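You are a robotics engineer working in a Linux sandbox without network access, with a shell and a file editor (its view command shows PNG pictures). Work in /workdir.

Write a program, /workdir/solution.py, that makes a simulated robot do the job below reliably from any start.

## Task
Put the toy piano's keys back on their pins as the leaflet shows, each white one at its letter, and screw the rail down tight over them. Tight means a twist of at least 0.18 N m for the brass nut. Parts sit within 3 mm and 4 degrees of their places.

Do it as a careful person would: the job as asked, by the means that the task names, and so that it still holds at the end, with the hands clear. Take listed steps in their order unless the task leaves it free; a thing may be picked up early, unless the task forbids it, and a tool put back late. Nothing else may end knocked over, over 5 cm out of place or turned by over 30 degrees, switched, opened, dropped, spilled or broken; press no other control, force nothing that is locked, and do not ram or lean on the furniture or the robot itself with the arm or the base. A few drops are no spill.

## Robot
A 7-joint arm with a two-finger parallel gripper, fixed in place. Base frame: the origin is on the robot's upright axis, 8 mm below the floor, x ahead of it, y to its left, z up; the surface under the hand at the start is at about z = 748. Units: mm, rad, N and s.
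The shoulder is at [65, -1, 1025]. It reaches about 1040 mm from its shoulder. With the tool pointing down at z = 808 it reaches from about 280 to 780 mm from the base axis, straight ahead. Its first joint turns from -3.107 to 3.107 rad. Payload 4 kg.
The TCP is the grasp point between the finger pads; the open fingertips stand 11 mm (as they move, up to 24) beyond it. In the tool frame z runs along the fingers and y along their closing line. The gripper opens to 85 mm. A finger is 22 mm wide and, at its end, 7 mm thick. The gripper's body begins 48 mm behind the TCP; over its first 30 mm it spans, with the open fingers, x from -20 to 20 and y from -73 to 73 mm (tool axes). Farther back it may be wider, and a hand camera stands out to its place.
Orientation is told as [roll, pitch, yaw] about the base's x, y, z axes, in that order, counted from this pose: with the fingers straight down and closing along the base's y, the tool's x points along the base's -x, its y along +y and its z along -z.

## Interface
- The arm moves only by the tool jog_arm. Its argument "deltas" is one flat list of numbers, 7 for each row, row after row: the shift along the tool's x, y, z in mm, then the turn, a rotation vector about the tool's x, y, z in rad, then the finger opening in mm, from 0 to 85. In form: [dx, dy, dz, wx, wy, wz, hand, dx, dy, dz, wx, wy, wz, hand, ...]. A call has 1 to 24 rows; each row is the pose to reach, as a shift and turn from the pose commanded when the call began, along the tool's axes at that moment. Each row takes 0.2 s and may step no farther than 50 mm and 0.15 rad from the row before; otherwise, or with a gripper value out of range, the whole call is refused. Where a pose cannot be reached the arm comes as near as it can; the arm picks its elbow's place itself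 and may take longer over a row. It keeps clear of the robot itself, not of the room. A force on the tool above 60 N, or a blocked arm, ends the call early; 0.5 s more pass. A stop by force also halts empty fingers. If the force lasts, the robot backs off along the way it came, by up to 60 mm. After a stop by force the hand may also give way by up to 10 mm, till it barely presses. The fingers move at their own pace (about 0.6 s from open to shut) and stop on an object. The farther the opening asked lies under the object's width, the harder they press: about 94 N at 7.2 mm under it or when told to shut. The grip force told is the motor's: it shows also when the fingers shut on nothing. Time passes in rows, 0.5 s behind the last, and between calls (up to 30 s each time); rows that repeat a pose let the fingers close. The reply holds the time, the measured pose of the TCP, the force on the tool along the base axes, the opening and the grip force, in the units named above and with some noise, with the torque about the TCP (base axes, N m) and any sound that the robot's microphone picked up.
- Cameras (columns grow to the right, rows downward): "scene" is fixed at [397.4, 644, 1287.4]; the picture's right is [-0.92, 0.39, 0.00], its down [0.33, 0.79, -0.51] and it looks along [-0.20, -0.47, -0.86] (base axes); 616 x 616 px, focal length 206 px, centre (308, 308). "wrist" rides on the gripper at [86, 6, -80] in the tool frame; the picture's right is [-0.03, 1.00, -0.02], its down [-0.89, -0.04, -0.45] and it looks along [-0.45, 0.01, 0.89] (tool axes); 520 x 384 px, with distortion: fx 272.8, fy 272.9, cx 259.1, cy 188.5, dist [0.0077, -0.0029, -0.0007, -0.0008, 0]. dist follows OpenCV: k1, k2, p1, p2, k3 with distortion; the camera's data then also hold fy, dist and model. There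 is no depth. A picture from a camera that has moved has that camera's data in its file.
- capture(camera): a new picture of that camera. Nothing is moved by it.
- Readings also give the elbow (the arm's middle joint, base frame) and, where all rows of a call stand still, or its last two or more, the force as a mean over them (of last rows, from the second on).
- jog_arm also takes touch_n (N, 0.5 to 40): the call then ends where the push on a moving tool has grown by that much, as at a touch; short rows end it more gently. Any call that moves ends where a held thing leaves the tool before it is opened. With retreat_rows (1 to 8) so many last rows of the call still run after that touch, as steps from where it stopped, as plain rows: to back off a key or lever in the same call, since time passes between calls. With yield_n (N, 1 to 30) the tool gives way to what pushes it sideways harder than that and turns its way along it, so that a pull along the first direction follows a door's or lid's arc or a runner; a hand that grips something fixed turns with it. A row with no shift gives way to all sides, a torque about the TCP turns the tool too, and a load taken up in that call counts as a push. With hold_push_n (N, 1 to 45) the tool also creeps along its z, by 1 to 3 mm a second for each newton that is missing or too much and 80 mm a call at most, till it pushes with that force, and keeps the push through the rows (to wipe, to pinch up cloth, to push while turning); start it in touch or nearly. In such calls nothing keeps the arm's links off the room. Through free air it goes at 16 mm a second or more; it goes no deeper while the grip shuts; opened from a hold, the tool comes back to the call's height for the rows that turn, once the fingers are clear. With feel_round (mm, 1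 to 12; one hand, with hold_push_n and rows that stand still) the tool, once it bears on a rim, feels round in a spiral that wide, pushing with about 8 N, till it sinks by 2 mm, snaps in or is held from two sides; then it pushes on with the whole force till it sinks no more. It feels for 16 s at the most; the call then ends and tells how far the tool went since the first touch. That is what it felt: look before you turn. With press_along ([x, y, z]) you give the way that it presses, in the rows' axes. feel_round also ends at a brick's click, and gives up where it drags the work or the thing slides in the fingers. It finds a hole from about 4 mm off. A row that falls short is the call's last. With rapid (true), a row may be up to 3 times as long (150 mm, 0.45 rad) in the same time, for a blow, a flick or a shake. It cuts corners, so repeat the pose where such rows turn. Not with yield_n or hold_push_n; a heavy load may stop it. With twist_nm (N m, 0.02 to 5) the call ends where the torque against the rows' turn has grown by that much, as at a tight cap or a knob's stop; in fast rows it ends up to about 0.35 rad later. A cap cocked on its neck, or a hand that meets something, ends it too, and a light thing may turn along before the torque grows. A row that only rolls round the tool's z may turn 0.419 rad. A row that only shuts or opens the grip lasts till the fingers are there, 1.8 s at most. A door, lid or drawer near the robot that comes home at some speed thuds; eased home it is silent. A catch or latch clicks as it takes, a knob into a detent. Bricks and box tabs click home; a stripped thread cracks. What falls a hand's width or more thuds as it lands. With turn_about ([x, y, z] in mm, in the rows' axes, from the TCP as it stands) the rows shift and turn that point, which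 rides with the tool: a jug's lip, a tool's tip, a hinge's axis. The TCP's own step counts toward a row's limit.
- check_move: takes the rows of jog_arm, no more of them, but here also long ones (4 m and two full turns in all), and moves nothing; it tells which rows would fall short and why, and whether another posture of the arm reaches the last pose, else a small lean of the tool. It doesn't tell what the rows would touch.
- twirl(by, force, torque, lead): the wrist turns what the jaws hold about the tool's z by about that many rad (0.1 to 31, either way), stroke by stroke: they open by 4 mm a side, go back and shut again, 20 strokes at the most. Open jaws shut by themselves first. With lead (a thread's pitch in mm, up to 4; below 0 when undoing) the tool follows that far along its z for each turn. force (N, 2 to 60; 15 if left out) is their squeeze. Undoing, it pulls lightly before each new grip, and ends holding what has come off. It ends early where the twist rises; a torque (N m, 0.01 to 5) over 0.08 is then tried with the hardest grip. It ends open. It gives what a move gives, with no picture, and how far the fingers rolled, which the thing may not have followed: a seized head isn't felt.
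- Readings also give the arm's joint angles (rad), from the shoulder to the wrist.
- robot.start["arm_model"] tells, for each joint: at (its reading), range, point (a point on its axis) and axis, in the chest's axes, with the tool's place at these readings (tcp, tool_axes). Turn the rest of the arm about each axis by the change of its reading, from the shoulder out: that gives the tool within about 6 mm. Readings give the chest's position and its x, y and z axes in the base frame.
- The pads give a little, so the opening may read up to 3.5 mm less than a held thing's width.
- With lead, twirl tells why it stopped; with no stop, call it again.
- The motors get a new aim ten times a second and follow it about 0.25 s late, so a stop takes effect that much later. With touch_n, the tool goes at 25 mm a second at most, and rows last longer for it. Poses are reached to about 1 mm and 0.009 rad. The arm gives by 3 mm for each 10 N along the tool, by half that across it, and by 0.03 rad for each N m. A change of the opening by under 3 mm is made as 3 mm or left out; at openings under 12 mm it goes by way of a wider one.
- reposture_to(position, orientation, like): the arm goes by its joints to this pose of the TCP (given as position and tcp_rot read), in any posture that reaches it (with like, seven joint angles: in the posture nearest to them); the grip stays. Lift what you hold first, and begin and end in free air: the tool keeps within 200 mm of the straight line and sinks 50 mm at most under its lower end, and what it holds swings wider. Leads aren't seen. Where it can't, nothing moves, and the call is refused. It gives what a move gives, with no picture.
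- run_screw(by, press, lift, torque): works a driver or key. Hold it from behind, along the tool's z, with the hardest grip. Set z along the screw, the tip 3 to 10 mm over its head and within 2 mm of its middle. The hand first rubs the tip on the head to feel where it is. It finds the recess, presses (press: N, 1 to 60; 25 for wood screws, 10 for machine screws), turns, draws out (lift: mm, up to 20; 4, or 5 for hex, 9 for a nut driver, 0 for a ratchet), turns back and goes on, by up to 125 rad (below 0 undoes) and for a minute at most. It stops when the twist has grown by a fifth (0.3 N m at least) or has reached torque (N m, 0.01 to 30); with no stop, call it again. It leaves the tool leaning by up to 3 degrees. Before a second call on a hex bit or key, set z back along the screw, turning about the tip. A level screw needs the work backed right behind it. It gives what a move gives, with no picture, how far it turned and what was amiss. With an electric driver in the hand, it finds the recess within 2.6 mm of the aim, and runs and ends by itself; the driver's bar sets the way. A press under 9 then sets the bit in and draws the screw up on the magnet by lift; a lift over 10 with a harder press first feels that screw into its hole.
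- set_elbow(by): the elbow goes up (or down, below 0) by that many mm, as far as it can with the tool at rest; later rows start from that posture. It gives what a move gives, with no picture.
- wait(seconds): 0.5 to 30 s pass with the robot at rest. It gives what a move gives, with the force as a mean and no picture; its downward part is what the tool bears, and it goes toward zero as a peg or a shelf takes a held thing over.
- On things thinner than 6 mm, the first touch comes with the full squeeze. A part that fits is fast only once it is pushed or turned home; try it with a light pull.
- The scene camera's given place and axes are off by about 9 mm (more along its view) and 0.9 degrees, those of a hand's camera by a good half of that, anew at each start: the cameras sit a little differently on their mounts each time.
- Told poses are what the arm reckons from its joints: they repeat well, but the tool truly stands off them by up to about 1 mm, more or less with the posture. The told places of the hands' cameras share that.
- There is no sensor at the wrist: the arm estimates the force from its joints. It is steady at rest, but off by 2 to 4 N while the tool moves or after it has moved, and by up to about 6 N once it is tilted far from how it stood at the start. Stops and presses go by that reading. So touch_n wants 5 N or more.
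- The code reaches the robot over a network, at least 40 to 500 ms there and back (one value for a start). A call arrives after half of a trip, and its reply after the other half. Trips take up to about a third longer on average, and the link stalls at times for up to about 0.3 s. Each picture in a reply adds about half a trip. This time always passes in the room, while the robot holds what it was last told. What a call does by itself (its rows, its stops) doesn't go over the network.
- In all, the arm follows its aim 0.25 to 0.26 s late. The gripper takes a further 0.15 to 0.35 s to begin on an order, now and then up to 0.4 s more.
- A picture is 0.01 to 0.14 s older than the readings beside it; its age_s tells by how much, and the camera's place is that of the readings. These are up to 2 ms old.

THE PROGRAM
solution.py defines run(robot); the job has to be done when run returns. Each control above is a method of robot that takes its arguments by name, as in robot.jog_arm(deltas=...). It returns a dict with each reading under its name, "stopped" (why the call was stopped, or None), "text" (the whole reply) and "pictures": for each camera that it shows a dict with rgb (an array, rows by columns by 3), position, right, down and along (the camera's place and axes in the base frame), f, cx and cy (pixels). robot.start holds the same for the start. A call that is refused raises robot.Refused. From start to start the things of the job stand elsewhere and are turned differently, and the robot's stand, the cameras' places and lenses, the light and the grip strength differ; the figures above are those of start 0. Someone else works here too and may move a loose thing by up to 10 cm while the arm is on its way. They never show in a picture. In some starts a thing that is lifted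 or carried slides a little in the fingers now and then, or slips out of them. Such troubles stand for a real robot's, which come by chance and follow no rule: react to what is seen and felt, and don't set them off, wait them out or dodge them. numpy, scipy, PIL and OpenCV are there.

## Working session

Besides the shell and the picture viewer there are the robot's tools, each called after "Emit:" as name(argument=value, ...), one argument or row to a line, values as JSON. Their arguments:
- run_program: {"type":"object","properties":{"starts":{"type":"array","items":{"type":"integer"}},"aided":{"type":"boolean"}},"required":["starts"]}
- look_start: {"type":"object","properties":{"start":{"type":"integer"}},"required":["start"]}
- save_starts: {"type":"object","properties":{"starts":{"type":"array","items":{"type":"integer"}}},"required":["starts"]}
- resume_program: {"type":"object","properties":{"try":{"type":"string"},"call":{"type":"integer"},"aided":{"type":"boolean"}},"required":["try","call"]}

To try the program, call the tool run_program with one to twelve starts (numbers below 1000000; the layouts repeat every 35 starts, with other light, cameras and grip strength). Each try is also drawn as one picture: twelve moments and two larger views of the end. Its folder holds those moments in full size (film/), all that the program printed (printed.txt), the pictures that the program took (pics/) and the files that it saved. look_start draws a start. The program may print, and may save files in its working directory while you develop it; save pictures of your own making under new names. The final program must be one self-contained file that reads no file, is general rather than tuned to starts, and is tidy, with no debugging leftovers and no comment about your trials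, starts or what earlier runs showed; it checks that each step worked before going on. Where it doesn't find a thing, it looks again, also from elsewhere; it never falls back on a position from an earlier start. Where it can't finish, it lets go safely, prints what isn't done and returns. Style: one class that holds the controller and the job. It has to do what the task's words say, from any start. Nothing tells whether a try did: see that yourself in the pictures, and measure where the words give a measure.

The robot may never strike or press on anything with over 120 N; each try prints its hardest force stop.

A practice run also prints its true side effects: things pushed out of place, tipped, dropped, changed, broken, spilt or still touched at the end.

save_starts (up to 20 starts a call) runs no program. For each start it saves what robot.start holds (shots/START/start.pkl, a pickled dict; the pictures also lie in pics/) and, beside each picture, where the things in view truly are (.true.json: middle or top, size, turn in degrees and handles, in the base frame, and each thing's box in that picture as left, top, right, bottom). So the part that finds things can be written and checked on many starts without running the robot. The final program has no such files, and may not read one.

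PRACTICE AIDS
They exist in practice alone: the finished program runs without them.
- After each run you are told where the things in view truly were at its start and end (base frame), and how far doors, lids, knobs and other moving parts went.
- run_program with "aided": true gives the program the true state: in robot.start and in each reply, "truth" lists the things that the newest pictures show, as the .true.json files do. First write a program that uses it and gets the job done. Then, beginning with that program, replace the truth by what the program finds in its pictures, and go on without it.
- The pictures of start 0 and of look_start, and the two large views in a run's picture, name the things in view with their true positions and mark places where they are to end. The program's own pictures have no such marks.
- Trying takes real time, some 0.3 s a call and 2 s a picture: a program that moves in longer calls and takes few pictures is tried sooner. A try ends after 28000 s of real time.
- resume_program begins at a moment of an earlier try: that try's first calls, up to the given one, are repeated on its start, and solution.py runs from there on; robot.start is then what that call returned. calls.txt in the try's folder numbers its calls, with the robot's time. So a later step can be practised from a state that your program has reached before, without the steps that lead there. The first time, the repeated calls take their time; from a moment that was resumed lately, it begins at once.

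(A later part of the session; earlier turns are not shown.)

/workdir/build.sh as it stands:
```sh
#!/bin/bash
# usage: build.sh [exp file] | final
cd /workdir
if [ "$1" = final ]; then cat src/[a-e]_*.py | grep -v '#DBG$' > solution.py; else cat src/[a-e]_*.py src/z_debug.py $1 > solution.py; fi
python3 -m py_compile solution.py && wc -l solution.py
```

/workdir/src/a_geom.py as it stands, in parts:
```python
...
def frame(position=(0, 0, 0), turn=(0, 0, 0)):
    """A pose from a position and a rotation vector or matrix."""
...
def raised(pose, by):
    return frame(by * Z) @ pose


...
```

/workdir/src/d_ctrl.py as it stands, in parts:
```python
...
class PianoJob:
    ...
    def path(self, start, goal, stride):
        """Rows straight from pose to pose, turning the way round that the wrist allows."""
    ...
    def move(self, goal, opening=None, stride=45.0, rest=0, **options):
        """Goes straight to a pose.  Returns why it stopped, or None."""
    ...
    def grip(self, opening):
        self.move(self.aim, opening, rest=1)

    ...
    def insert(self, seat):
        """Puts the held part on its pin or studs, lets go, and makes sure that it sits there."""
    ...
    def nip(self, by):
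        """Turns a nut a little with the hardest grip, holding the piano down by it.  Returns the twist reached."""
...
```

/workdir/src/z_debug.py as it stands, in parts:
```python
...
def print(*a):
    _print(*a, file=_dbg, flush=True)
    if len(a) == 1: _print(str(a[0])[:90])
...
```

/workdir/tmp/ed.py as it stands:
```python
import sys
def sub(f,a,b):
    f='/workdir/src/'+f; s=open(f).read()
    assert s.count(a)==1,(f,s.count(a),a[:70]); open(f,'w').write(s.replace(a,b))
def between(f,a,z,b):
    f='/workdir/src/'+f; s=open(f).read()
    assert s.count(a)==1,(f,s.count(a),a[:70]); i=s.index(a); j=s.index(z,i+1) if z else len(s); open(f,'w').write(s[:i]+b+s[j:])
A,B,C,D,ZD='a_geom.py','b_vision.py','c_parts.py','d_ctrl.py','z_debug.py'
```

Emit:
run_program(
  starts=[105,131,133,141,152,157],
  aided=true,
)

```text
start 105: the program ran to its end; ended at 1299 s after 661 calls; force stops 0; side effects: none; picture: runs/035_start105/film.png
truly, at the start (base frame, mm): white piano key middle [254.0, 579.0, 766.0], turned 133.0 degrees; black piano key middle [139.0, 487.0, 771.0], turned 156.0 degrees; white piano key middle [508.0, 252.0, 766.0], turned -31.0 degrees; black piano key middle [56.0, 508.0, 771.0], turned -32.0 degrees; white piano key middle [450.0, 320.0, 766.0], turned -52.0 degrees; white piano key middle [120.0, 709.0, 766.0], turned -60.0 degrees; black piano key middle [48.0, 580.0, 771.0], turned -84.0 degrees; white piano key middle [193.0, 616.0, 766.0], turned -35.0 degrees; black piano key middle [339.0, 229.0, 771.0], turned -16.0 degrees; white piano key middle [619.0, 206.0, 757.0], turned -48.0 degrees; black piano key middle [390.0, 164.0, 771.0], turned -5.0 degrees; white piano key middle [489.0, 305.0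, 766.0], turned -46.0 degrees; white piano key middle [151.0, 672.0, 766.0], turned 117.0 degrees; stop rail middle [169.0, 321.0, 766.0], turned -45.0 degrees; brass nut middle [595.0, 268.0, 765.0], turned -36.0 degrees; brass nut middle [546.0, 112.0, 756.0], turned -154.0 degrees
truly, at the end (base frame, mm): white piano key middle [252.0, 483.0, 784.0], turned -48.0 degrees; black piano key middle [354.0, 402.0, 789.0], turned -48.0 degrees; white piano key middle [267.0, 466.0, 784.0], turned -48.0 degrees; black piano key middle [274.0, 491.0, 789.0], turned -49.0 degrees; white piano key middle [283.0, 449.0, 784.0], turned -48.0 degrees; white piano key middle [297.0, 432.0, 784.0], turned -48.0 degrees; black piano key middle [337.0, 422.0, 789.0], turned -49.0 degrees; white piano key middle [313.0, 415.0, 784.0], turned -48.0 degrees; black piano key middle [319.0, 441.0, 789.0], turned -49.0 degrees; white piano key middle [328.0, 398.0, 784.0], turned -48.0 degrees; black piano key middle [292.0, 471.0, 789.0], turned -48.0 degrees; white piano key middle [343.0, 381.0, 784.0], turned -48.0 degrees; white piano key middle [359.0, 364.0, 784.0], turned -48.0 degrees; stop rail middle [350.0, 464.0, 802.0], turned -48.0 degrees; brass nut middle [280.0, 541.0, 818.0], turned 41.0 degrees; brass nut middle [419.0, 386.0, 818.0], turned -56.0 degrees
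key C: it has to be taken another way
real 2689 cpu 36 pics 113

start 131: the program ran to its end; ended at 1452 s after 690 calls; force stops 0; side effects: none; picture: runs/035_start131/film.png
truly, at the start (base frame, mm): white piano key middle [270.0, 580.0, 763.0], turned -39.0 degrees; black piano key middle [123.0, 461.0, 769.0], turned -74.0 degrees; white piano key middle [176.0, 662.0, 763.0], turned 134.0 degrees; black piano key middle [107.0, 521.0, 769.0], turned 121.0 degrees; white piano key middle [115.0, 704.0, 763.0], turned -17.0 degrees; white piano key middle [556.0, 256.0, 763.0], turned 127.0 degrees; black piano key middle [61.0, 571.0, 769.0], turned -156.0 degrees; white piano key middle [536.0, 316.0, 763.0], turned -29.0 degrees; black piano key middle [362.0, 221.0, 769.0], turned -41.0 degrees; white piano key middle [731.0, 265.0, 754.0], turned -50.0 degrees; black piano key middle [421.0, 206.0, 769.0], turned 138.0 degrees; white piano key middle [477.0, 368.0, 763.0], turned -42.0 degrees; white piano key middle [211.0, 624.0, 763.0], turned 131.0 degrees; stop rail middle [230.0, 337.0, 763.0], turned -35.0 degrees; brass nut middle [502.0, 112.0, 762.0], turned -46.0 degrees; brass nut middle [427.0, 80.0, 762.0], turned 126.0 degrees
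truly, at the end (base frame, mm): white piano key middle [274.0, 483.0, 781.0], turned -45.0 degrees; black piano key middle [297.0, 492.0, 787.0], turned -45.0 degrees; white piano key middle [290.0, 466.0, 781.0], turned -45.0 degrees; black piano key middle [382.0, 405.0, 787.0], turned -46.0 degrees; white piano key middle [306.0, 449.0, 781.0], turned -45.0 degrees; white piano key middle [323.0, 433.0, 781.0], turned -46.0 degrees; black piano key middle [345.0, 443.0, 787.0], turned -46.0 degrees; white piano key middle [340.0, 416.0, 781.0], turned -45.0 degrees; black piano key middle [317.0, 472.0, 787.0], turned -46.0 degrees; white piano key middle [356.0, 399.0, 781.0], turned -45.0 degrees; black piano key middle [363.0, 424.0, 787.0], turned -45.0 degrees; white piano key middle [372.0, 382.0, 781.0], turned -46.0 degrees; white piano key middle [389.0, 366.0, 781.0], turned -46.0 degrees; stop rail middle [375.0, 467.0, 800.0], turned -45.0 degrees; brass nut middle [450.0, 392.0, 816.0], turned -169.0 degrees; brass nut middle [300.0, 543.0, 816.0], turned 4.0 degrees
key B: the fingers didn't close on it
real 2797 cpu 40 pics 116

start 133: the program ran to its end; ended at 1687 s after 733 calls; force stops 0; side effects: none; picture: runs/035_start133/film.png
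truly, at the start (base frame, mm): white piano key middle [652.0, 261.0, 753.0], turned -50.0 degrees; black piano key middle [302.0, 438.0, 759.0], turned 102.0 degrees; white piano key middle [624.0, 309.0, 753.0], turned -47.0 degrees; black piano key middle [261.0, 483.0, 759.0], turned -92.0 degrees; white piano key middle [763.0, 126.0, 750.0], turned -7.0 degrees; white piano key middle [687.0, 202.0, 753.0], turned 114.0 degrees; black piano key middle [243.0, 545.0, 759.0], turned -128.0 degrees; white piano key middle [339.0, 677.0, 753.0], turned 115.0 degrees; black piano key middle [508.0, 185.0, 759.0], turned -22.0 degrees; white piano key middle [444.0, 550.0, 753.0], turned -58.0 degrees; black piano key middle [566.0, 140.0, 759.0], turned -22.0 degrees; white piano key middle [401.0, 596.0, 753.0], turned -38.0 degrees; white piano key middle [356.0, 609.0, 753.0], turned 145.0 degrees; stop rail middle [358.0, 282.0, 753.0], turned 123.0 degrees; brass nut middle [653.0, 115.0, 752.0], turned -126.0 degrees; brass nut middle [585.0, 59.0, 752.0], turned -22.0 degrees
truly, at the end (base frame, mm): white piano key middle [432.0, 448.0, 771.0], turned -50.0 degrees; black piano key middle [534.0, 364.0, 777.0], turned -49.0 degrees; white piano key middle [448.0, 430.0, 771.0], turned -50.0 degrees; black piano key middle [455.0, 455.0, 777.0], turned -49.0 degrees; white piano key middle [462.0, 413.0, 771.0], turned -49.0 degrees; white piano key middle [477.0, 396.0, 771.0], turned -50.0 degrees; black piano key middle [517.0, 384.0, 777.0], turned -50.0 degrees; white piano key middle [492.0, 378.0, 771.0], turned -50.0 degrees; black piano key middle [473.0, 435.0, 777.0], turned -49.0 degrees; white piano key middle [507.0, 361.0, 771.0],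 turned -49.0 degrees; black piano key middle [500.0, 404.0, 777.0], turned -51.0 degrees; white piano key middle [522.0, 343.0, 771.0], turned -49.0 degrees; white piano key middle [537.0, 326.0, 771.0], turned -49.0 degrees; stop rail middle [531.0, 426.0, 790.0], turned 130.0 degrees; brass nut middle [599.0, 346.0, 806.0], turned 151.0 degrees; brass nut middle [462.0, 506.0, 806.0], turned -120.0 degrees
key A#: it slipped out of the fingers
key A#: it has to be taken another way
key A#: it has to be taken another way
rail: the fingers didn't close on it
rail: it is no longer where it was
rail: it slipped out of the fingers
real 3043 cpu 67 pics 134

start 141: the program ran to its end; ended at 1455 s after 666 calls; force stops 0; side effects: none; picture: runs/035_start141/film.png
truly, at the start (base frame, mm): white piano key middle [670.0, 242.0, 762.0], turned 122.0 degrees; black piano key middle [190.0, 407.0, 767.0], turned 10.0 degrees; white piano key middle [558.0, 272.0, 762.0], turned -51.0 degrees; black piano key middle [117.0, 421.0, 767.0], turned 133.0 degrees; white piano key middle [599.0, 230.0, 762.0], turned 127.0 degrees; white piano key middle [186.0, 569.0, 762.0], turned 157.0 degrees; black piano key middle [60.0, 470.0, 767.0], turned -166.0 degrees; white piano key middle [234.0, 562.0, 762.0], turned 161.0 degrees; black piano key middle [420.0, 187.0, 767.0], turned -54.0 degrees; white piano key middle [527.0, 303.0, 762.0], turned -49.0 degrees; black piano key middle [465.0, 139.0, 767.0], turned 93.0 degrees; white piano key middle [131.0, 622.0, 762.0], turned 158.0 degrees; white piano key middle [266.0, 512.0, 762.0], turned -40.0 degrees; stop rail middle [260.0, 247.0, 762.0], turned 146.0 degrees; brass nut middle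 [735.0, 234.0, 751.0], turned 58.0 degrees; brass nut middle [666.0, 104.0, 751.0], turned -106.0 degrees
truly, at the end (base frame, mm): white piano key middle [299.0, 422.0, 779.0], turned -43.0 degrees; black piano key middle [320.0, 431.0, 785.0], turned -43.0 degrees; white piano key middle [316.0, 406.0, 779.0], turned -43.0 degrees; black piano key middle [409.0, 349.0, 785.0], turned -43.0 degrees; white piano key middle [332.0, 390.0, 779.0], turned -43.0 degrees; white piano key middle [349.0, 374.0, 779.0], turned -43.0 degrees; black piano key middle [390.0, 367.0, 785.0], turned -44.0 degrees; white piano key middle [366.0, 359.0, 779.0], turned -43.0 degrees; black piano key middle [342.0, 412.0, 785.0], turned -43.0 degrees; white piano key middle [383.0, 343.0, 779.0], turned -43.0 degrees; black piano key middle [370.0, 385.0, 785.0], turned -43.0 degrees; white piano key middle [400.0, 327.0, 779.0], turned -43.0 degrees; white piano key middle [416.0, 311.0, 779.0], turned -43.0 degrees; stop rail middle [400.0, 411.0, 798.0], turned 137.0 degrees; brass nut middle [323.0, 482.0, 814.0], turned 53.0 degrees; brass nut middle [475.0, 338.0, 814.0], turned -127.0 degrees
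real 2828 cpu 33 pics 111

start 152: the program ran to its end; ended at 1288 s after 646 calls; force stops 0; side effects: none; picture: runs/035_start152/film.png
truly, at the start (base frame, mm): white piano key middle [543.0, 268.0, 755.0], turned -43.0 degrees; black piano key middle [159.0, 369.0, 761.0], turned -74.0 degrees; white piano key middle [158.0, 593.0, 755.0], turned -42.0 degrees; black piano key middle [135.0, 400.0, 761.0], turned -55.0 degrees; white piano key middle [271.0, 477.0, 755.0], turned 144.0 degrees; white piano key middle [247.0, 545.0, 755.0], turned 125.0 degrees; black piano key middle [78.0, 453.0, 761.0], turned -87.0 degrees; white piano key middle [606.0, 196.0, 755.0], turned 147.0 degrees; black piano key middle [415.0, 157.0, 761.0], turned 144.0 degrees; white piano key middle [681.0, 92.0, 746.0], turned -27.0 degrees; black piano key middle [468.0, 97.0, 761.0], turned 113.0 degrees; white piano key middle [186.0, 568.0, 755.0], turned 143.0 degrees; white piano key middle [574.0, 237.0, 755.0], turned -46.0 degrees; stop rail middle [261.0, 241.0, 755.0], turned 138.0 degrees; brass nut middle [600.0, 6.0, 745.0], turned 128.0 degrees; brass nut middle [517.0, 84.0, 754.0], turned 117.0 degrees
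truly, at the end (base frame, mm): white piano key middle [308.0, 400.0, 773.0], turned -45.0 degrees; black piano key middle [331.0, 408.0, 778.0], turned -45.0 degrees; white piano key middle [325.0, 384.0, 773.0], turned -45.0 degrees; black piano key middle [415.0, 325.0, 778.0], turned -45.0 degrees; white piano key middle [341.0, 367.0, 773.0], turned -45.0 degrees; white piano key middle [357.0, 352.0, 773.0], turned -45.0 degrees; black piano key middle [350.0, 390.0, 778.0], turned -45.0 degrees; white piano key middle [373.0, 335.0, 773.0], turned -45.0 degrees; black piano key middle [378.0, 362.0, 778.0], turned -45.0 degrees; white piano key middle [389.0, 320.0, 773.0], turned -45.0 degrees; black piano key middle [397.0, 343.0, 778.0], turned -45.0 degrees; white piano key middle [406.0, 303.0, 773.0], turned -45.0 degrees; white piano key middle [421.0, 287.0, 773.0], turned -46.0 degrees; stop rail middle [407.0, 386.0, 791.0], turned 135.0 degrees; brass nut middle [335.0, 459.0, 807.0], turned 93.0 degrees; brass nut middle [480.0, 312.0, 807.0], turned 64.0 degrees
real 2550 cpu 28 pics 110

start 157: the program ran to its end; ended at 1343 s after 726 calls; force stops 0; side effects: none; picture: runs/035_start157/film.png
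truly, at the start (base frame, mm): white piano key middle [556.0, 193.0, 748.0], turned -81.0 degrees; black piano key middle [408.0, 154.0, 753.0], turned 100.0 degrees; white piano key middle [547.0, 261.0, 748.0], turned 97.0 degrees; black piano key middle [381.0, 188.0, 753.0], turned 121.0 degrees; white piano key middle [506.0, 346.0, 746.0], turned 38.0 degrees; white piano key middle [555.0, 133.0, 748.0], turned 90.0 degrees; black piano key middle [420.0, 273.0, 753.0], turned 60.0 degrees; white piano key middle [588.0, -238.0, 748.0], turned -92.0 degrees; black piano key middle [450.0, -180.0, 753.0], turned 96.0 degrees; white piano key middle [606.0, -279.0, 748.0], turned 82.0 degrees; black piano key middle [434.0, -250.0, 753.0], turned -60.0 degrees; white piano key middle [607.0, -177.0, 748.0], turned -90.0 degrees; white piano key middle [608.0, -346.0, 748.0], turned 87.0 degrees; stop rail middle [394.0, -35.0, 748.0], turned 90.0 degrees; brass nut middle [355.0, -172.0, 747.0], turned 22.0 degrees; brass nut middle [610.0, -393.0, 738.0], turned 176.0 degrees
truly, at the end (base frame, mm): white piano key middle [516.0, 54.0, 765.0], turned -85.0 degrees; black piano key middle [546.0, -46.0, 771.0], turned -86.0 degrees; white piano key middle [519.0, 31.0, 765.0], turned -86.0 degrees; black piano key middle [545.0, -20.0, 771.0], turned -86.0 degrees; white piano key middle [521.0, 8.0, 765.0], turned -86.0 degrees; white piano key middle [522.0, -13.0, 765.0], turned -86.0 degrees; black piano key middle [542.0, 19.0, 771.0], turned -86.0 degrees; white piano key middle [524.0, -37.0, 765.0], turned -86.0 degrees; black piano key middle [548.0, -72.0, 771.0], turned -85.0 degrees; white piano key middle [525.0, -59.0, 765.0], turned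 -86.0 degrees; black piano key middle [539.0, 47.0, 771.0], turned -86.0 degrees; white piano key middle [527.0, -82.0, 765.0], turned -86.0 degrees; white piano key middle [529.0, -104.0, 765.0], turned -86.0 degrees; stop rail middle [582.0, -21.0, 784.0], turned 94.0 degrees; brass nut middle [574.0, 83.0, 800.0], turned 37.0 degrees; brass nut middle [590.0, -124.0, 800.0], turned -171.0 degrees
bass nut: the fingers didn't close on it
treble nut: it is no longer where it was
real 2774 cpu 51 pics 127
```

```bash
cd /workdir && cp tmp/final_v2.py solution.py; python3 tmp/tw_plot2.py 035; grep -h "nip" runs/035_start141/dbg.txt | head -8; grep -h "nip" runs/035_start133/dbg.txt | head -8; grep -il "crack" runs/03[345]_*/replies.txt
```

```text
start105 bass T0(0) N[0.35]-11(0) || <N[-0.04]27(0) <~114(0) T1(0) N[0.59]-11(0) || <N[-0.09]27(0) <~114(0) T1(0) N[0.59]-11(0) || <N[-0.06]27(0) <~113(0) T1(0) N[0.57]-11(0) [True, True, True, True]
start105 treb T0(0) N[0.47]-11(0) || <N[0.08]17(0) <~103(0) T-3(0) N[0.35]-15(0) || <N[-0.14]18(0) <~104(0) T0(1) N[0.60]-12(0) || <N[0.06]17(0) <~103(0) T0(0) N[0.42]-12(0) [True, True, True, True]
start131 bass T0(0) N[0.72]-12(0) || <N[-0.06]26(0) <~113(0) T2(0) N[0.29]-10(0) || <N[-0.22]29(0) <~118(0) T-1(0) N[0.40]-13(0) || <N[-0.07]26(0) <~112(0) T2(0) N[0.76]-10(0) [True, True, True, True]
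start131 treb T0(0) N[0.58]-12(0) || <N[0.04]24(0) <~110(0) T0(0) N[0.59]-12(0) || <N[0.06]25(0) <~111(0) T-9(0) N[0.57]-21(0) || <N[-0.31]17(0) <~105(0) T-1(0) N[0.39]-14(0) [True, True, True, True]
start133 bass T0(0) N[0.10]0(0) T-2(0) || <N[-0.18]-23(1) <T-16(1) T-18(1) N[0.28]-21(1) || <N[-0.18]-20(1) <T-19(1) T-19(1) N[0.33]-19(1) || <N[-0.22]-19(1) <T-18(1) T-18(1) N[0.27]-18(1) [True, True, True, True]
start133 treb T0(0) N[0.15]0(0) T-2(0) || <N[0.00]29(0) <~115(0) T-6(0) N[0.23]-7(0) || <N[-0.02]27(0) <~114(0) T-1(0) N[0.19]-2(0) T5(0) || <N[0.00]31(0) <~117(0) T-1(0) N[0.11]-1(0) [True, True, True, True]
start141 bass T0(0) N[0.73]-10(-1) || <N[0.07]21(-1) <~108(-1) T5(-1) N[0.67]-5(-1) || <N[-0.17]22(-1) <~108(-1) T13(-1) N[0.56]2(-1) || <N[0.01]39(-1) <~125(-1) T15(-1) N[0.49]5(-1) [True, True, True, True]
start141 treb T0(0) N[0.39]-11(0) || <N[-0.02]23(0) <~108(0) T-13(0) N[0.81]-25(0) || <N[-0.04]14(0) <~100(0) T-5(0) N[0.78]-17(0) || <N[-0.02]21(0) <~107(0) T-3(0) N[0.41]-15(0) [True, True, True, True]
start152 bass T0(0) N[0.21]-13(0) T-18(-1) || <N[-0.09]18(-1) <~104(-1) T-5(0) N[0.34]-16(0) || <N[0.04]20(0) <~105(0) T-1(0) N[0.52]-13(0) || <N[-0.04]24(0) <~110(0) T0(0) N[0.62]-12(0) [True, True, True, True]
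start152 treb T0(0) N[0.08]-13(0) T-27(-1) || <N[-0.11]10(-1) <~96(-1) T0(-1) N[0.51]-12(-1) || <N[0.01]26(-1) <~112(-1) T0(-1) N[0.42]-11(-1) || <N[-0.07]26(-1) <~112(-1) T0(-2) N[0.40]-11(-2) [True, True, True, True]
start157 bass T0(0) N[0.35]-11(0) || <N[-0.02]28(0) <~114(0) T-9(0) N[0.58]-21(0) || <N[-0.06]18(0) <~104(0) T-4(0) N[0.49]-16(0) || <N[0.06]22(0) <~109(0) T-4(0) N[0.30]-16(0) [True, True, True, True]
start157 treb T0(0) N[0.68]-12(0) || <N[0.03]21(0) <~107(0) T0(0) N[0.64]-12(0) || <N[-0.05]21(0) <~107(0) T1(0) N[0.62]-11(0) || <N[-0.07]22(-1) <~107(0) T-1(-1) N[0.68]-13(-1) [True, True, True, True]
   nip 0.22 0.75 [0.5, -1.2, 3.6] None 838.2
   nip open 0.73 [1.1, 0.3, 0.7] None 835.2
   nip -0.66 -0.16 [-0.3, -1.9, 5.6] None 834.7
   nip open 0.07 [0.3, -0.1, -0.6] None 834.7
   nip 0.22 0.52 [0.0, -1.6, 5.4] None 834.8
   nip open 0.67 [0.4, 0.0, -0.4] None 834.7
   nip -0.66 -0.25 [0.9, 0.1, 3.4] None 834.8
   nip open -0.17 [1.5, -0.9, -0.3] None 834.7
   nip 0.22 0.21 [2.3, -0.7, 4.2] None 826.3
   nip open 0.1 [1.3, 1.9, -0.3] None 826.3
   nip -0.66 -0.1 [1.7, 0.2, 1.3] None 826.7
   nip open -0.18 [0.8, 1.3, -1.6] None 823.9
   nip 0.22 0.29 [0.5, 1.2, 4.9] None 826.7
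   nip open 0.28 [0.6, 0.8, 1.2] None 824.4
   nip -0.66 -0.13 [1.5, 2.6, 3.8] None 826.2
   nip open -0.18 [-0.1, 1.9, 1.5] None 823.7
```

View /workdir/tmp/tw2.png

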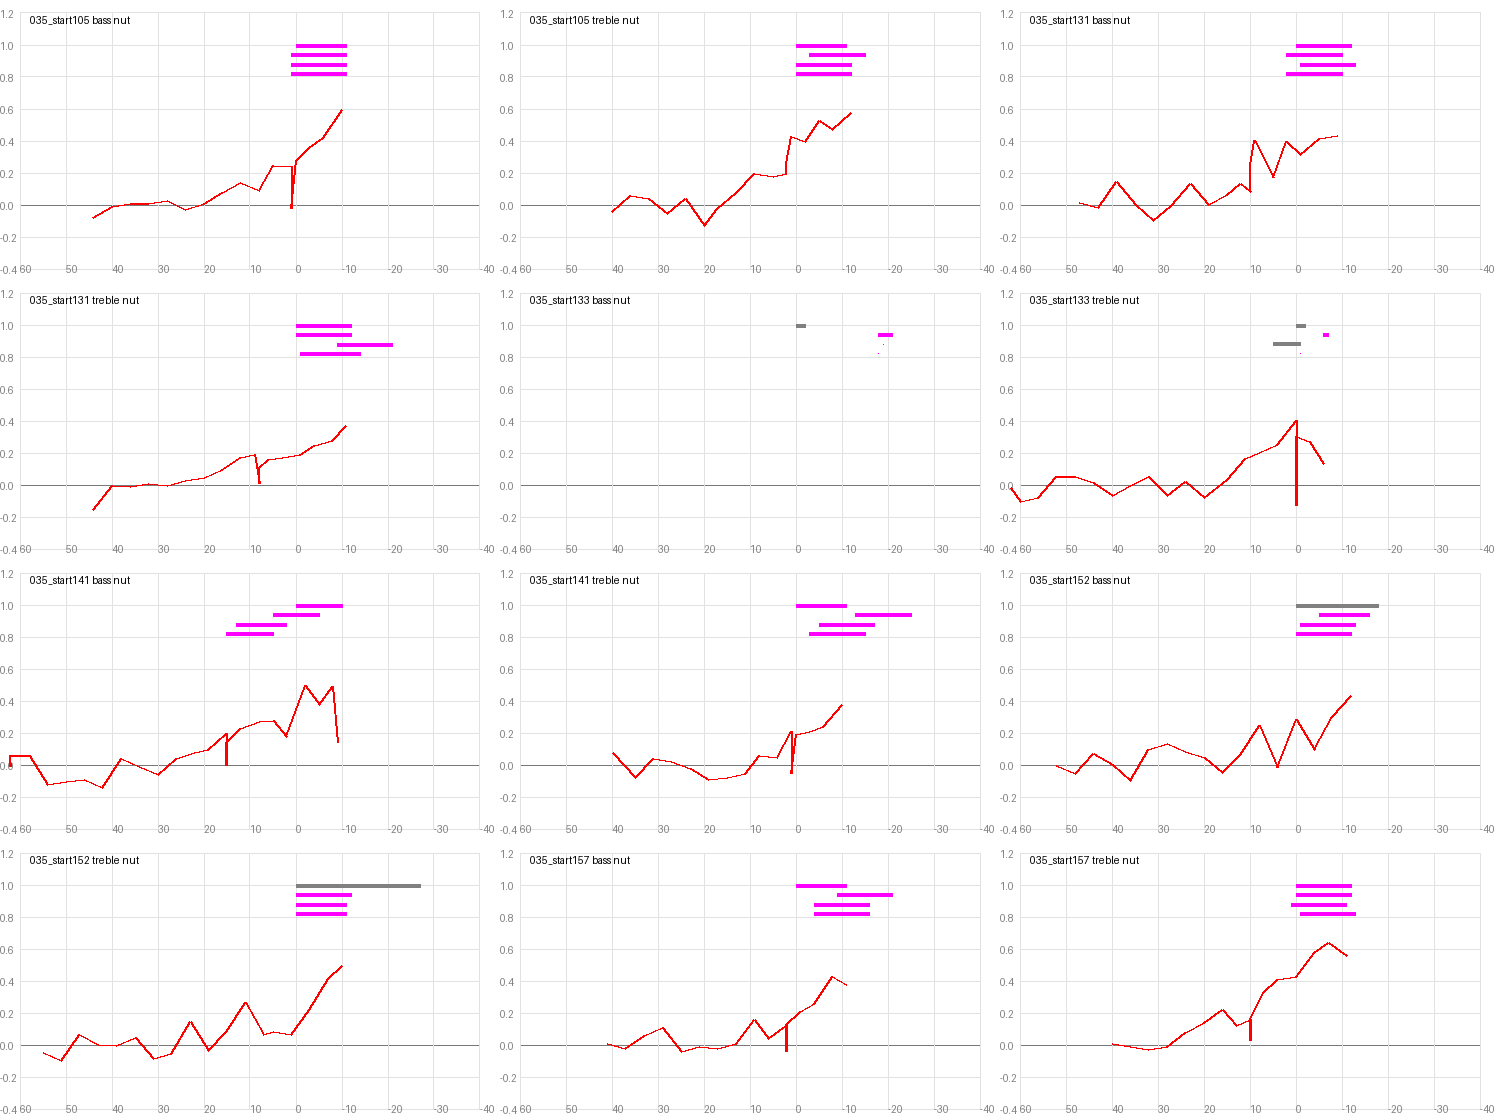

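```bash
cd /workdir && python3 - <<'E'
import sys; sys.path.insert(0,'tmp')
from ed import *
between(D,'    def nip(self, by):','    def run_down','''    def nip(self, by):
        """Turns a nut a little with the hardest grip, holding the piano down by it.  Returns the twist reached."""
        opening, twists = self.opening, []
        self.grip(0.0)
        self.move(raised(self.aim, -3))
        for _ in range(3):
            self.move(self.aim @ frame(turn=by / 3 * Z))
            twists.append(self.reply["wrist_torque"][2])
        self.grip(opening)
        slack = self.reply["wrist_torque"][2]
        print('   nip', by, np.array(twists) - slack)  #DBG
        self.move(raised(self.aim, 3))
        return max(twists) - slack

''')
E
sed -n '/    def twirl/,$p' src/d_ctrl.py; ./build.sh src/exp15.py
```

```text
    def twirl(self, by, torque):
        """Turns what is between the fingers by some rad.  Tells whether the twist rose to the torque first."""
        stopped, way = None, float(np.sign(by))
        while not stopped and by * way > 0.1:
            self.read(self.robot.twirl(by=way * min(31, abs(by)), torque=torque, lead=way * THREAD))
            stopped, by = self.reply["stopped"], by - way * max(1.0, abs(self.reply["fingers rolled"]))
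            print('   twirl', torque, stopped, self.reply.get('fingers rolled'), self.tool[:3, 3], self.reply.get('sound', ''))  #DBG
        self.aim = self.tool
        return "torque asked" in (stopped or "")

    def nip(self, by):
        """Turns a nut a little with the hardest grip, holding the piano down by it.  Returns the twist reached."""
        opening, twists = self.opening, []
        self.grip(0.0)
        self.move(raised(self.aim, -3))
        for _ in range(3):
            self.move(self.aim @ frame(turn=by / 3 * Z))
            twists.append(self.reply["wrist_torque"][2])
        self.grip(opening)
        slack = self.reply["wrist_torque"][2]
        print('   nip', by, np.array(twists) - slack)  #DBG
        self.move(raised(self.aim, 3))
        return max(twists) - slack

    def run_down(self, seat, back_off):
        """Screws the nut on its stud down, if need be after backing it off.  Tells whether it got tight."""
        width = 2 * NUT_RADIUS * self.size
        hold = grip_pose(4 * Z, X, -Z, width)
        over = raised(self.place_of(seat) @ hold, 58)
        self.track_case(self.look_from(over, width + 8), [])
        goal = raised(self.place_of(seat) @ hold, np.clip(self.seen_in(seat, self.view)[0], 0, 7))
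        self.move(raised(goal, 20), stride=20, rest=1)
        self.feel(goal)
        if back_off:
            self.nip(-3 * NIP)
            self.twirl(-12, 1.5 * TIGHT)
        # The twist is read only roughly, so the nut gets a nip more and has to show it a second time.
        tight = self.twirl(90, TIGHT) and (self.nip(NIP) > TIGHT or self.twirl(0.5, TIGHT))
        self.grip(width + 12)
        self.move(raised(self.aim, 30), stride=15)
        self.track_case(self.look_from(over), [])
        return tight

    def tighten(self, seat):
        """Works on a nut till both its twist and its height show that it is tight on the rail."""
        tight = False
        for _ in range(5):
            tight = self.run_down(seat, back_off=tight)
            if tight and self.feels_home(seat):
                return
        raise Unfinished(f"the {seat.name} doesn't get tight")


def run(robot):
    PianoJob(robot).run()
1779 solution.py
```

Emit:
run_program(
  starts=[133,136,148,152,164,172],
  aided=true,
)

```text
start 133: the program ran to its end; ended at 1522 s after 734 calls; force stops 0; side effects: none; picture: runs/036_start133/film.png
truly, at the start (base frame, mm): white piano key middle [652.0, 261.0, 753.0], turned -50.0 degrees; black piano key middle [302.0, 438.0, 759.0], turned 102.0 degrees; white piano key middle [624.0, 309.0, 753.0], turned -47.0 degrees; black piano key middle [261.0, 483.0, 759.0], turned -92.0 degrees; white piano key middle [763.0, 126.0, 750.0], turned -7.0 degrees; white piano key middle [687.0, 202.0, 753.0], turned 114.0 degrees; black piano key middle [243.0, 545.0, 759.0], turned -128.0 degrees; white piano key middle [339.0, 677.0, 753.0], turned 115.0 degrees; black piano key middle [508.0, 185.0, 759.0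], turned -22.0 degrees; white piano key middle [444.0, 550.0, 753.0], turned -58.0 degrees; black piano key middle [566.0, 140.0, 759.0], turned -22.0 degrees; white piano key middle [401.0, 596.0, 753.0], turned -38.0 degrees; white piano key middle [356.0, 609.0, 753.0], turned 145.0 degrees; stop rail middle [358.0, 282.0, 753.0], turned 123.0 degrees; brass nut middle [653.0, 115.0, 752.0], turned -126.0 degrees; brass nut middle [585.0, 59.0, 752.0], turned -22.0 degrees
truly, at the end (base frame, mm): white piano key middle [432.0, 449.0, 771.0], turned -49.0 degrees; black piano key middle [516.0, 384.0, 777.0], turned -51.0 degrees; white piano key middle [446.0, 431.0, 771.0], turned -49.0 degrees; black piano key middle [499.0, 404.0, 777.0], turned -50.0 degrees; white piano key middle [462.0, 414.0, 771.0], turned -50.0 degrees; white piano key middle [476.0, 396.0, 771.0], turned -50.0 degrees; black piano key middle [532.0, 363.0, 777.0], turned -50.0 degrees; white piano key middle [491.0, 379.0, 771.0], turned -50.0 degrees; black piano key middle [455.0, 456.0, 777.0], turned -49.0 degrees; white piano key middle [506.0, 360.0, 771.0], turned -50.0 degrees; black piano key middle [473.0, 434.0, 777.0], turned -50.0 degrees; white piano key middle [522.0, 343.0, 771.0], turned -50.0 degrees; white piano key middle [537.0, 326.0, 771.0], turned -49.0 degrees; stop rail middle [530.0, 427.0, 790.0], turned 130.0 degrees; brass nut middle [598.0, 346.0, 806.0], turned 151.0 degrees; brass nut middle [462.0, 506.0, 806.0], turned -109.0 degrees
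key G#: it slipped out of the fingers
real 2812 cpu 29 pics 118

start 136: the program ran to its end; ended at 1243 s after 707 calls; force stops 0; side effects: none; picture: runs/036_start136/film.png
truly, at the start (base frame, mm): white piano key middle [721.0, 111.0, 766.0], turned -64.0 degrees; black piano key middle [267.0, 401.0, 772.0], turned -75.0 degrees; white piano key middle [369.0, 486.0, 766.0], turned -46.0 degrees; black piano key middle [217.0, 432.0, 772.0], turned 129.0 degrees; white piano key middle [270.0, 622.0, 766.0], turned -47.0 degrees; white piano key middle [588.0, 240.0, 766.0], turned 137.0 degrees; black piano key middle [152.0, 470.0, 772.0], turned 98.0 degrees; white piano key middle [331.0, 510.0, 766.0], turned -40.0 degrees; black piano key middle [448.0, 131.0, 772.0], turned -66.0 degrees; white piano key middle [640.0, 156.0, 766.0], turned 124.0 degrees; black piano key middle [507.0, 57.0, 772.0], turned -66.0 degrees; white piano key middle [319.0, 576.0, 766.0], turned -65.0 degrees; white piano key middle [614.0, 190.0, 766.0], turned -50.0 degrees; stop rail middle [318.0, 182.0, 766.0], turned 123.0 degrees; brass nut middle [811.0, 102.0, 756.0], turned 144.0 degrees; brass nut middle [578.0, 4.0, 765.0], turned -153.0 degrees
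truly, at the end (base frame, mm): white piano key middle [383.0, 385.0, 784.0], turned -50.0 degrees; black piano key middle [407.0, 392.0, 790.0], turned -51.0 degrees; white piano key middle [398.0, 367.0, 784.0], turned -51.0 degrees; black piano key middle [484.0, 296.0, 790.0], turned -51.0 degrees; white piano key middle [413.0, 348.0, 784.0], turned -51.0 degrees; white piano key middle [427.0, 330.0, 784.0], turned -51.0 degrees; black piano key middle [424.0, 369.0, 790.0], turned -51.0 degrees; white piano key middle [442.0, 312.0, 784.0], turned -51.0 degrees; black piano key middle [467.0, 317.0, 790.0], turned -51.0 degrees; white piano key middle [457.0, 293.0, 784.0], turned -51.0 degrees; black piano key middle [450.0, 338.0, 790.0], turned -51.0 degrees; white piano key middle [471.0, 275.0, 784.0], turned -51.0 degrees; white piano key middle [486.0, 257.0, 784.0], turned -51.0 degrees; stop rail middle [483.0, 360.0, 803.0], turned 129.0 degrees; brass nut middle [549.0, 276.0, 820.0], turned -14.0 degrees; brass nut middle [415.0, 442.0, 820.0], turned 70.0 degrees
key D: the fingers didn't get round it
real 2440 cpu 24 pics 112

start 148: the program ran to its end; ended at 1616 s after 735 calls; force stops 0; side effects: none; picture: runs/036_start148/film.png
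truly, at the start (base frame, mm): white piano key middle [474.0, 478.0, 766.0], turned 123.0 degrees; black piano key middle [116.0, 537.0, 771.0], turned -31.0 degrees; white piano key middle [522.0, 432.0, 766.0], turned 135.0 degrees; black piano key middle [78.0, 575.0, 771.0], turned 137.0 degrees; white piano key middle [554.0, 404.0, 766.0], turned 141.0 degrees; white piano key middle [205.0, 706.0, 766.0], turned -54.0 degrees; black piano key middle [9.0, 626.0, 771.0], turned 103.0 degrees; white piano key middle [124.0, 732.0, 766.0], turned 157.0 degrees; black piano key middle [362.0, 337.0, 771.0], turned 161.0 degrees; white piano key middle [592.0, 356.0, 766.0], turned -53.0 degrees; black piano key middle [436.0, 304.0, 771.0], turned 154.0 degrees; white piano key middle [88.0, 785.0, 766.0], turned 159.0 degrees; white piano key middle [218.0, 663.0, 766.0], turned 132.0 degrees; stop rail middle [231.0, 386.0, 766.0], turned 137.0 degrees; brass nut middle [389.0, 234.0, 764.0], turned -125.0 degrees; brass nut middle [638.0, 306.0, 755.0], turned -22.0 degrees
truly, at the end (base frame, mm): white piano key middle [246.0, 574.0, 783.0], turned -39.0 degrees; black piano key middle [267.0, 584.0, 788.0], turned -40.0 degrees; white piano key middle [264.0, 559.0, 783.0], turned -39.0 degrees; black piano key middle [339.0, 526.0, 788.0], turned -39.0 degrees; white piano key middle [282.0, 545.0, 783.0], turned -39.0 degrees; white piano key middle [299.0, 531.0, 783.0], turned -39.0 degrees; black piano key middle [360.0, 510.0, 788.0], turned -40.0 degrees; white piano key middle [317.0, 517.0, 783.0], turned -40.0 degrees; black piano key middle [288.0, 568.0, 788.0], turned -40.0 degrees; white piano key middle [335.0, 502.0, 783.0], turned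 -39.0 degrees; black piano key middle [319.0, 543.0, 788.0], turned -40.0 degrees; white piano key middle [352.0, 488.0, 783.0], turned -39.0 degrees; white piano key middle [369.0, 474.0, 783.0], turned -39.0 degrees; stop rail middle [346.0, 569.0, 801.0], turned 141.0 degrees; brass nut middle [425.0, 504.0, 817.0], turned 87.0 degrees; brass nut middle [266.0, 634.0, 817.0], turned -158.0 degrees
real 3086 cpu 26 pics 113

start 152: the program ran to its end; ended at 1288 s after 673 calls; force stops 0; side effects: none; picture: runs/036_start152/film.png
truly, at the start (base frame, mm): white piano key middle [543.0, 268.0, 755.0], turned -43.0 degrees; black piano key middle [159.0, 369.0, 761.0], turned -74.0 degrees; white piano key middle [158.0, 593.0, 755.0], turned -42.0 degrees; black piano key middle [135.0, 400.0, 761.0], turned -55.0 degrees; white piano key middle [271.0, 477.0, 755.0], turned 144.0 degrees; white piano key middle [247.0, 545.0, 755.0], turned 125.0 degrees; black piano key middle [78.0, 453.0, 761.0], turned -87.0 degrees; white piano key middle [606.0, 196.0, 755.0], turned 147.0 degrees; black piano key middle [415.0, 157.0, 761.0], turned 144.0 degrees; white piano key middle [681.0, 92.0, 746.0], turned -27.0 degrees; black piano key middle [468.0, 97.0, 761.0], turned 113.0 degrees; white piano key middle [186.0, 568.0, 755.0], turned 143.0 degrees; white piano key middle [574.0, 237.0, 755.0], turned -46.0 degrees; stop rail middle [261.0, 241.0, 755.0], turned 138.0 degrees; brass nut middle [600.0, 6.0, 745.0], turned 128.0 degrees; brass nut middle [517.0, 84.0, 754.0], turned 117.0 degrees
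truly, at the end (base frame, mm): white piano key middle [310.0, 397.0, 773.0], turned -45.0 degrees; black piano key middle [332.0, 407.0, 778.0], turned -44.0 degrees; white piano key middle [327.0, 382.0, 773.0], turned -45.0 degrees; black piano key middle [380.0, 360.0, 778.0], turned -45.0 degrees; white piano key middle [343.0, 365.0, 773.0], turned -44.0 degrees; white piano key middle [359.0, 350.0, 773.0], turned -45.0 degrees; black piano key middle [352.0, 388.0, 778.0], turned -44.0 degrees; white piano key middle [375.0, 335.0, 773.0], turned -45.0 degrees; black piano key middle [399.0, 342.0, 778.0], turned -46.0 degrees; white piano key middle [391.0, 318.0, 773.0], turned -45.0 degrees; black piano key middle [418.0, 324.0, 778.0], turned -44.0 degrees; white piano key middle [408.0, 302.0, 773.0], turned -44.0 degrees; white piano key middle [424.0, 286.0, 773.0], turned -45.0 degrees; stop rail middle [409.0, 385.0, 791.0], turned 136.0 degrees; brass nut middle [335.0, 457.0, 807.0], turned 92.0 degrees; brass nut middle [483.0, 312.0, 807.0], turned 59.0 degrees
real 2686 cpu 26 pics 110

start 164: the program ran to its end; ended at 1572 s after 801 calls; force stops 0; side effects: none; picture: runs/036_start164/film.png
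truly, at the start (base frame, mm): white piano key middle [667.0, 361.0, 750.0], turned -55.0 degrees; black piano key middle [326.0, 485.0, 755.0], turned 146.0 degrees; white piano key middle [441.0, 644.0, 750.0], turned 125.0 degrees; black piano key middle [297.0, 558.0, 755.0], turned -55.0 degrees; white piano key middle [690.0, 310.0, 750.0], turned -37.0 degrees; white piano key middle [379.0, 720.0, 750.0], turned 118.0 degrees; black piano key middle [259.0, 581.0, 755.0], turned 138.0 degrees; white piano key middle [734.0, 264.0, 750.0], turned -42.0 degrees; black piano key middle [551.0, 253.0, 755.0], turned 120.0 degrees; white piano key middle [811.0, 268.0, 750.0], turned -26.0 degrees; black piano key middle [596.0, 177.0, 755.0], turned -41.0 degrees; white piano key middle [396.0, 665.0, 750.0], turned -53.0 degrees; white piano key middle [456.0, 586.0, 750.0], turned -53.0 degrees; stop rail middle [424.0, 344.0, 750.0], turned 124.0 degrees; brass nut middle [770.0, 115.0, 739.0], turned 57.0 degrees; brass nut middle [657.0, 120.0, 748.0], turned 94.0 degrees
truly, at the end (base frame, mm): white piano key middle [475.0, 499.0, 767.0], turned -50.0 degrees; black piano key middle [555.0, 436.0, 772.0], turned -50.0 degrees; white piano key middle [490.0, 481.0, 767.0], turned -50.0 degrees; black piano key middle [539.0, 455.0, 772.0], turned -50.0 degrees; white piano key middle [504.0, 465.0, 767.0], turned -50.0 degrees; white piano key middle [518.0, 447.0, 767.0], turned -50.0 degrees; black piano key middle [572.0, 416.0, 772.0], turned -50.0 degrees; white piano key middle [533.0, 431.0, 767.0], turned -50.0 degrees; black piano key middle [496.0, 505.0, 772.0], turned -50.0 degrees; white piano key middle [547.0, 414.0, 767.0], turned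 -49.0 degrees; black piano key middle [515.0, 485.0, 772.0], turned -50.0 degrees; white piano key middle [561.0, 397.0, 767.0], turned -50.0 degrees; white piano key middle [575.0, 380.0, 767.0], turned -50.0 degrees; stop rail middle [570.0, 477.0, 784.0], turned 130.0 degrees; brass nut middle [505.0, 554.0, 800.0], turned 66.0 degrees; brass nut middle [635.0, 399.0, 800.0], turned 95.0 degrees
key C: it slipped out of the fingers
key F: it has shifted under the fingers
key F: it has shifted under the fingers
real 2809 cpu 34 pics 126

start 172: the program ran to its end; ended at 1397 s after 775 calls; force stops 0; side effects: none; picture: runs/036_start172/film.png
truly, at the start (base frame, mm): white piano key middle [83.0, 743.0, 766.0], turned -4.0 degrees; black piano key middle [102.0, 531.0, 771.0], turned -42.0 degrees; white piano key middle [138.0, 680.0, 766.0], turned -14.0 degrees; black piano key middle [90.0, 558.0, 771.0], turned 137.0 degrees; white piano key middle [458.0, 444.0, 766.0], turned -30.0 degrees; white piano key middle [191.0, 666.0, 766.0], turned -31.0 degrees; black piano key middle [50.0, 598.0, 771.0], turned 171.0 degrees; white piano key middle [237.0, 646.0, 766.0], turned 136.0 degrees; black piano key middle [360.0, 295.0, 771.0], turned 130.0 degrees; white piano key middle [690.0, 364.0, 757.0], turned -109.0 degrees; black piano key middle [407.0, 292.0, 771.0], turned -59.0 degrees; white piano key middle [504.0, 389.0, 766.0], turned -33.0 degrees; white piano key middle [542.0, 363.0, 766.0], turned 139.0 degrees; stop rail middle [216.0, 369.0, 766.0], turned 150.0 degrees; brass nut middle [524.0, 246.0, 764.0], turned -30.0 degrees; brass nut middle [420.0, 169.0, 764.0], turned 27.0 degrees
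truly, at the end (base frame, mm): white piano key middle [250.0, 545.0, 783.0], turned -40.0 degrees; black piano key middle [321.0, 515.0, 788.0], turned -40.0 degrees; white piano key middle [267.0, 532.0, 783.0], turned -40.0 degrees; black piano key middle [291.0, 539.0, 788.0], turned -39.0 degrees; white piano key middle [284.0, 517.0, 783.0], turned -40.0 degrees; white piano key middle [301.0, 503.0, 783.0], turned -40.0 degrees; black piano key middle [270.0, 556.0, 788.0], turned -40.0 degrees; white piano key middle [318.0, 489.0, 783.0], turned -40.0 degrees; black piano key middle [360.0, 482.0, 788.0], turned -41.0 degrees; white piano key middle [335.0, 475.0, 783.0], turned -40.0 degrees; black piano key middle [341.0, 498.0, 788.0], turned -40.0 degrees; white piano key middle [352.0, 461.0, 783.0], turned -40.0 degrees; white piano key middle [370.0, 447.0, 783.0], turned -40.0 degrees; stop rail middle [347.0, 542.0, 801.0], turned 140.0 degrees; brass nut middle [269.0, 605.0, 816.0], turned 132.0 degrees; brass nut middle [424.0, 477.0, 816.0], turned -168.0 degrees
key A: it has to be taken another way
real 2813 cpu 73 pics 129
```

```bash
cd /workdir && cp tmp/final_v2.py solution.py; python3 tmp/tw_plot2.py 036; grep -h "nip 0" runs/036_start133/dbg.txt runs/036_start152/dbg.txt; grep -il "crack" runs/036_*/replies.txt
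```

```text
start133 bass T0(0) N[0.41]0(0) || <N[0.03]35(0) <~121(0) T1(0) N[0.34]0(0) || <N[0.03]36(0) <~122(0) T0(0) N[0.30]0(0) || <N[0.05]36(0) <~122(0) T-6(1) N[0.54]-7(0) [True, True, True, True]
start133 treb T0(0) N[0.34]-1(0) || <N[-0.03]30(0) <~116(0) T-1(0) N[0.26]-1(0) || <N[0.17]30(0) <~116(0) T-1(0) N[0.27]-1(0) || <N[-0.01]30(0) <~116(0) T0(-1) N[0.36]0(-1) [True, True, True, True]
start136 bass T0(0) N[0.34]-6(0) || <N[0.01]32(0) <~118(0) T0(0) N[0.63]-7(0) || <N[-0.02]31(0) <~117(0) T2(0) N[0.52]-7(0) || <N[0.06]31(0) <~117(0) T-5(0) N[0.65]-8(0) [True, True, True, True]
start136 treb T0(0) N[0.62]-11(0) || <N[-0.11]7(0) <~93(0) T5(0) N[0.52]-4(0) || <N[-0.02]34(0) <~120(0) T4(0) N[0.60]-7(0) || <N[-0.13]7(0) <~93(0) T6(0) N[0.43]-3(0) [True, True, True, True]
start148 bass T0(0) N[0.33]-10(0) || <N[0.06]23(0) <~108(0) T-7(0) N[0.71]-18(0) || <N[0.19]20(0) <~107(0) T-6(0) N[0.51]-17(0) || <N[0.00]21(0) <~107(0) T-13(0) N[0.72]-17(0) [True, True, True, True]
start148 treb T0(0) N[0.59]-6(0) || <N[0.03]25(0) <~111(0) T3(0) N[0.51]-7(0) || <N[-0.06]25(0) <~111(0) T2(0) N[0.56]-7(0) || <N[-0.02]25(0) <~111(0) T1(0) N[0.54]-8(0) [True, True, True, True]
start152 bass T0(0) N[0.14]-10(0) T-23(0) || <N[0.52]15(0) <~101(0) T-3(1) N[0.40]-15(1) || <N[0.04]21(1) <~107(1) T-3(1) N[0.57]-14(1) || <N[0.27]22(1) <~108(1) T-5(1) N[0.64]-16(1) [True, True, True, True]
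start152 treb T0(0) N[0.90]-13(0) || <N[0.07]24(0) <~110(0) T7(-1) N[0.43]-4(-1) || <N[0.01]34(-1) <~119(-1) T6(-1) N[0.45]-3(-2) || <N[0.16]34(-2) <~120(-2) T-2(-2) N[0.56]-12(-2) [True, True, True, True]
start164 bass T0(0) N[0.50]-9(-1) || <N[0.13]29(-1) <~116(-1) T-2(-1) N[0.60]-13(-1) || <N[0.01]24(-1) <~110(-1) T-6(0) N[0.60]-17(0) || <N[-0.10]-2(0) <~84(0) T2(0) N[0.47]-8(0) [True, True, True, True]
start164 treb T0(0) N[0.55]-9(0) || <N[-0.04]7(0) <~93(0) T9(0) N[0.44]-2(0) || <N[0.05]36(0) <~123(0) T2(0) N[0.52]-10(0) || <N[-0.05]7(0) <~93(0) T7(0) N[0.50]-3(0) [True, True, True, True]
start172 bass T0(0) N[0.53]-11(0) || <N[-0.09]20(0) <~106(0) T4(0) N[0.44]-8(0) || <N[0.07]20(0) <~106(0) T3(0) N[0.54]-9(0) || <N[0.09]20(0) <~106(0) T2(0) N[0.48]-9(0) [True, True, True, True]
start172 treb T0(0) N[0.42]-11(0) || <N[0.00]27(0) <~114(0) T-3(0) N[0.60]-15(0) || <N[0.00]24(0) <~112(0) T-2(0) N[0.57]-14(0) || <N[-0.02]25(0) <~113(0) T-10(0) N[0.67]-21(0) [True, True, True, True]
   nip 0.22 [0.41 0.25 0.15]
   nip 0.22 [0.34 0.32 0.12]
   nip 0.22 [0.18 0.3  0.03]
   nip 0.22 [0.54 0.48 0.39]
   nip 0.22 [0.34 0.19 0.1 ]
   nip 0.22 [0.2  0.26 0.16]
   nip 0.22 [0.27 0.08 0.14]
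   nip 0.22 [0.36 0.23 0.25]
   nip 0.22 [-0.06  0.14  0.13]
   nip 0.22 [0.12 0.21 0.4 ]
   nip 0.22 [0.57 0.55 0.34]
   nip 0.22 [0.32 0.53 0.64]
   nip 0.22 [0.24 0.52 0.9 ]
   nip 0.22 [0.16 0.16 0.43]
   nip 0.22 [0.12 0.41 0.45]
   nip 0.22 [0.34 0.56 0.22]
```

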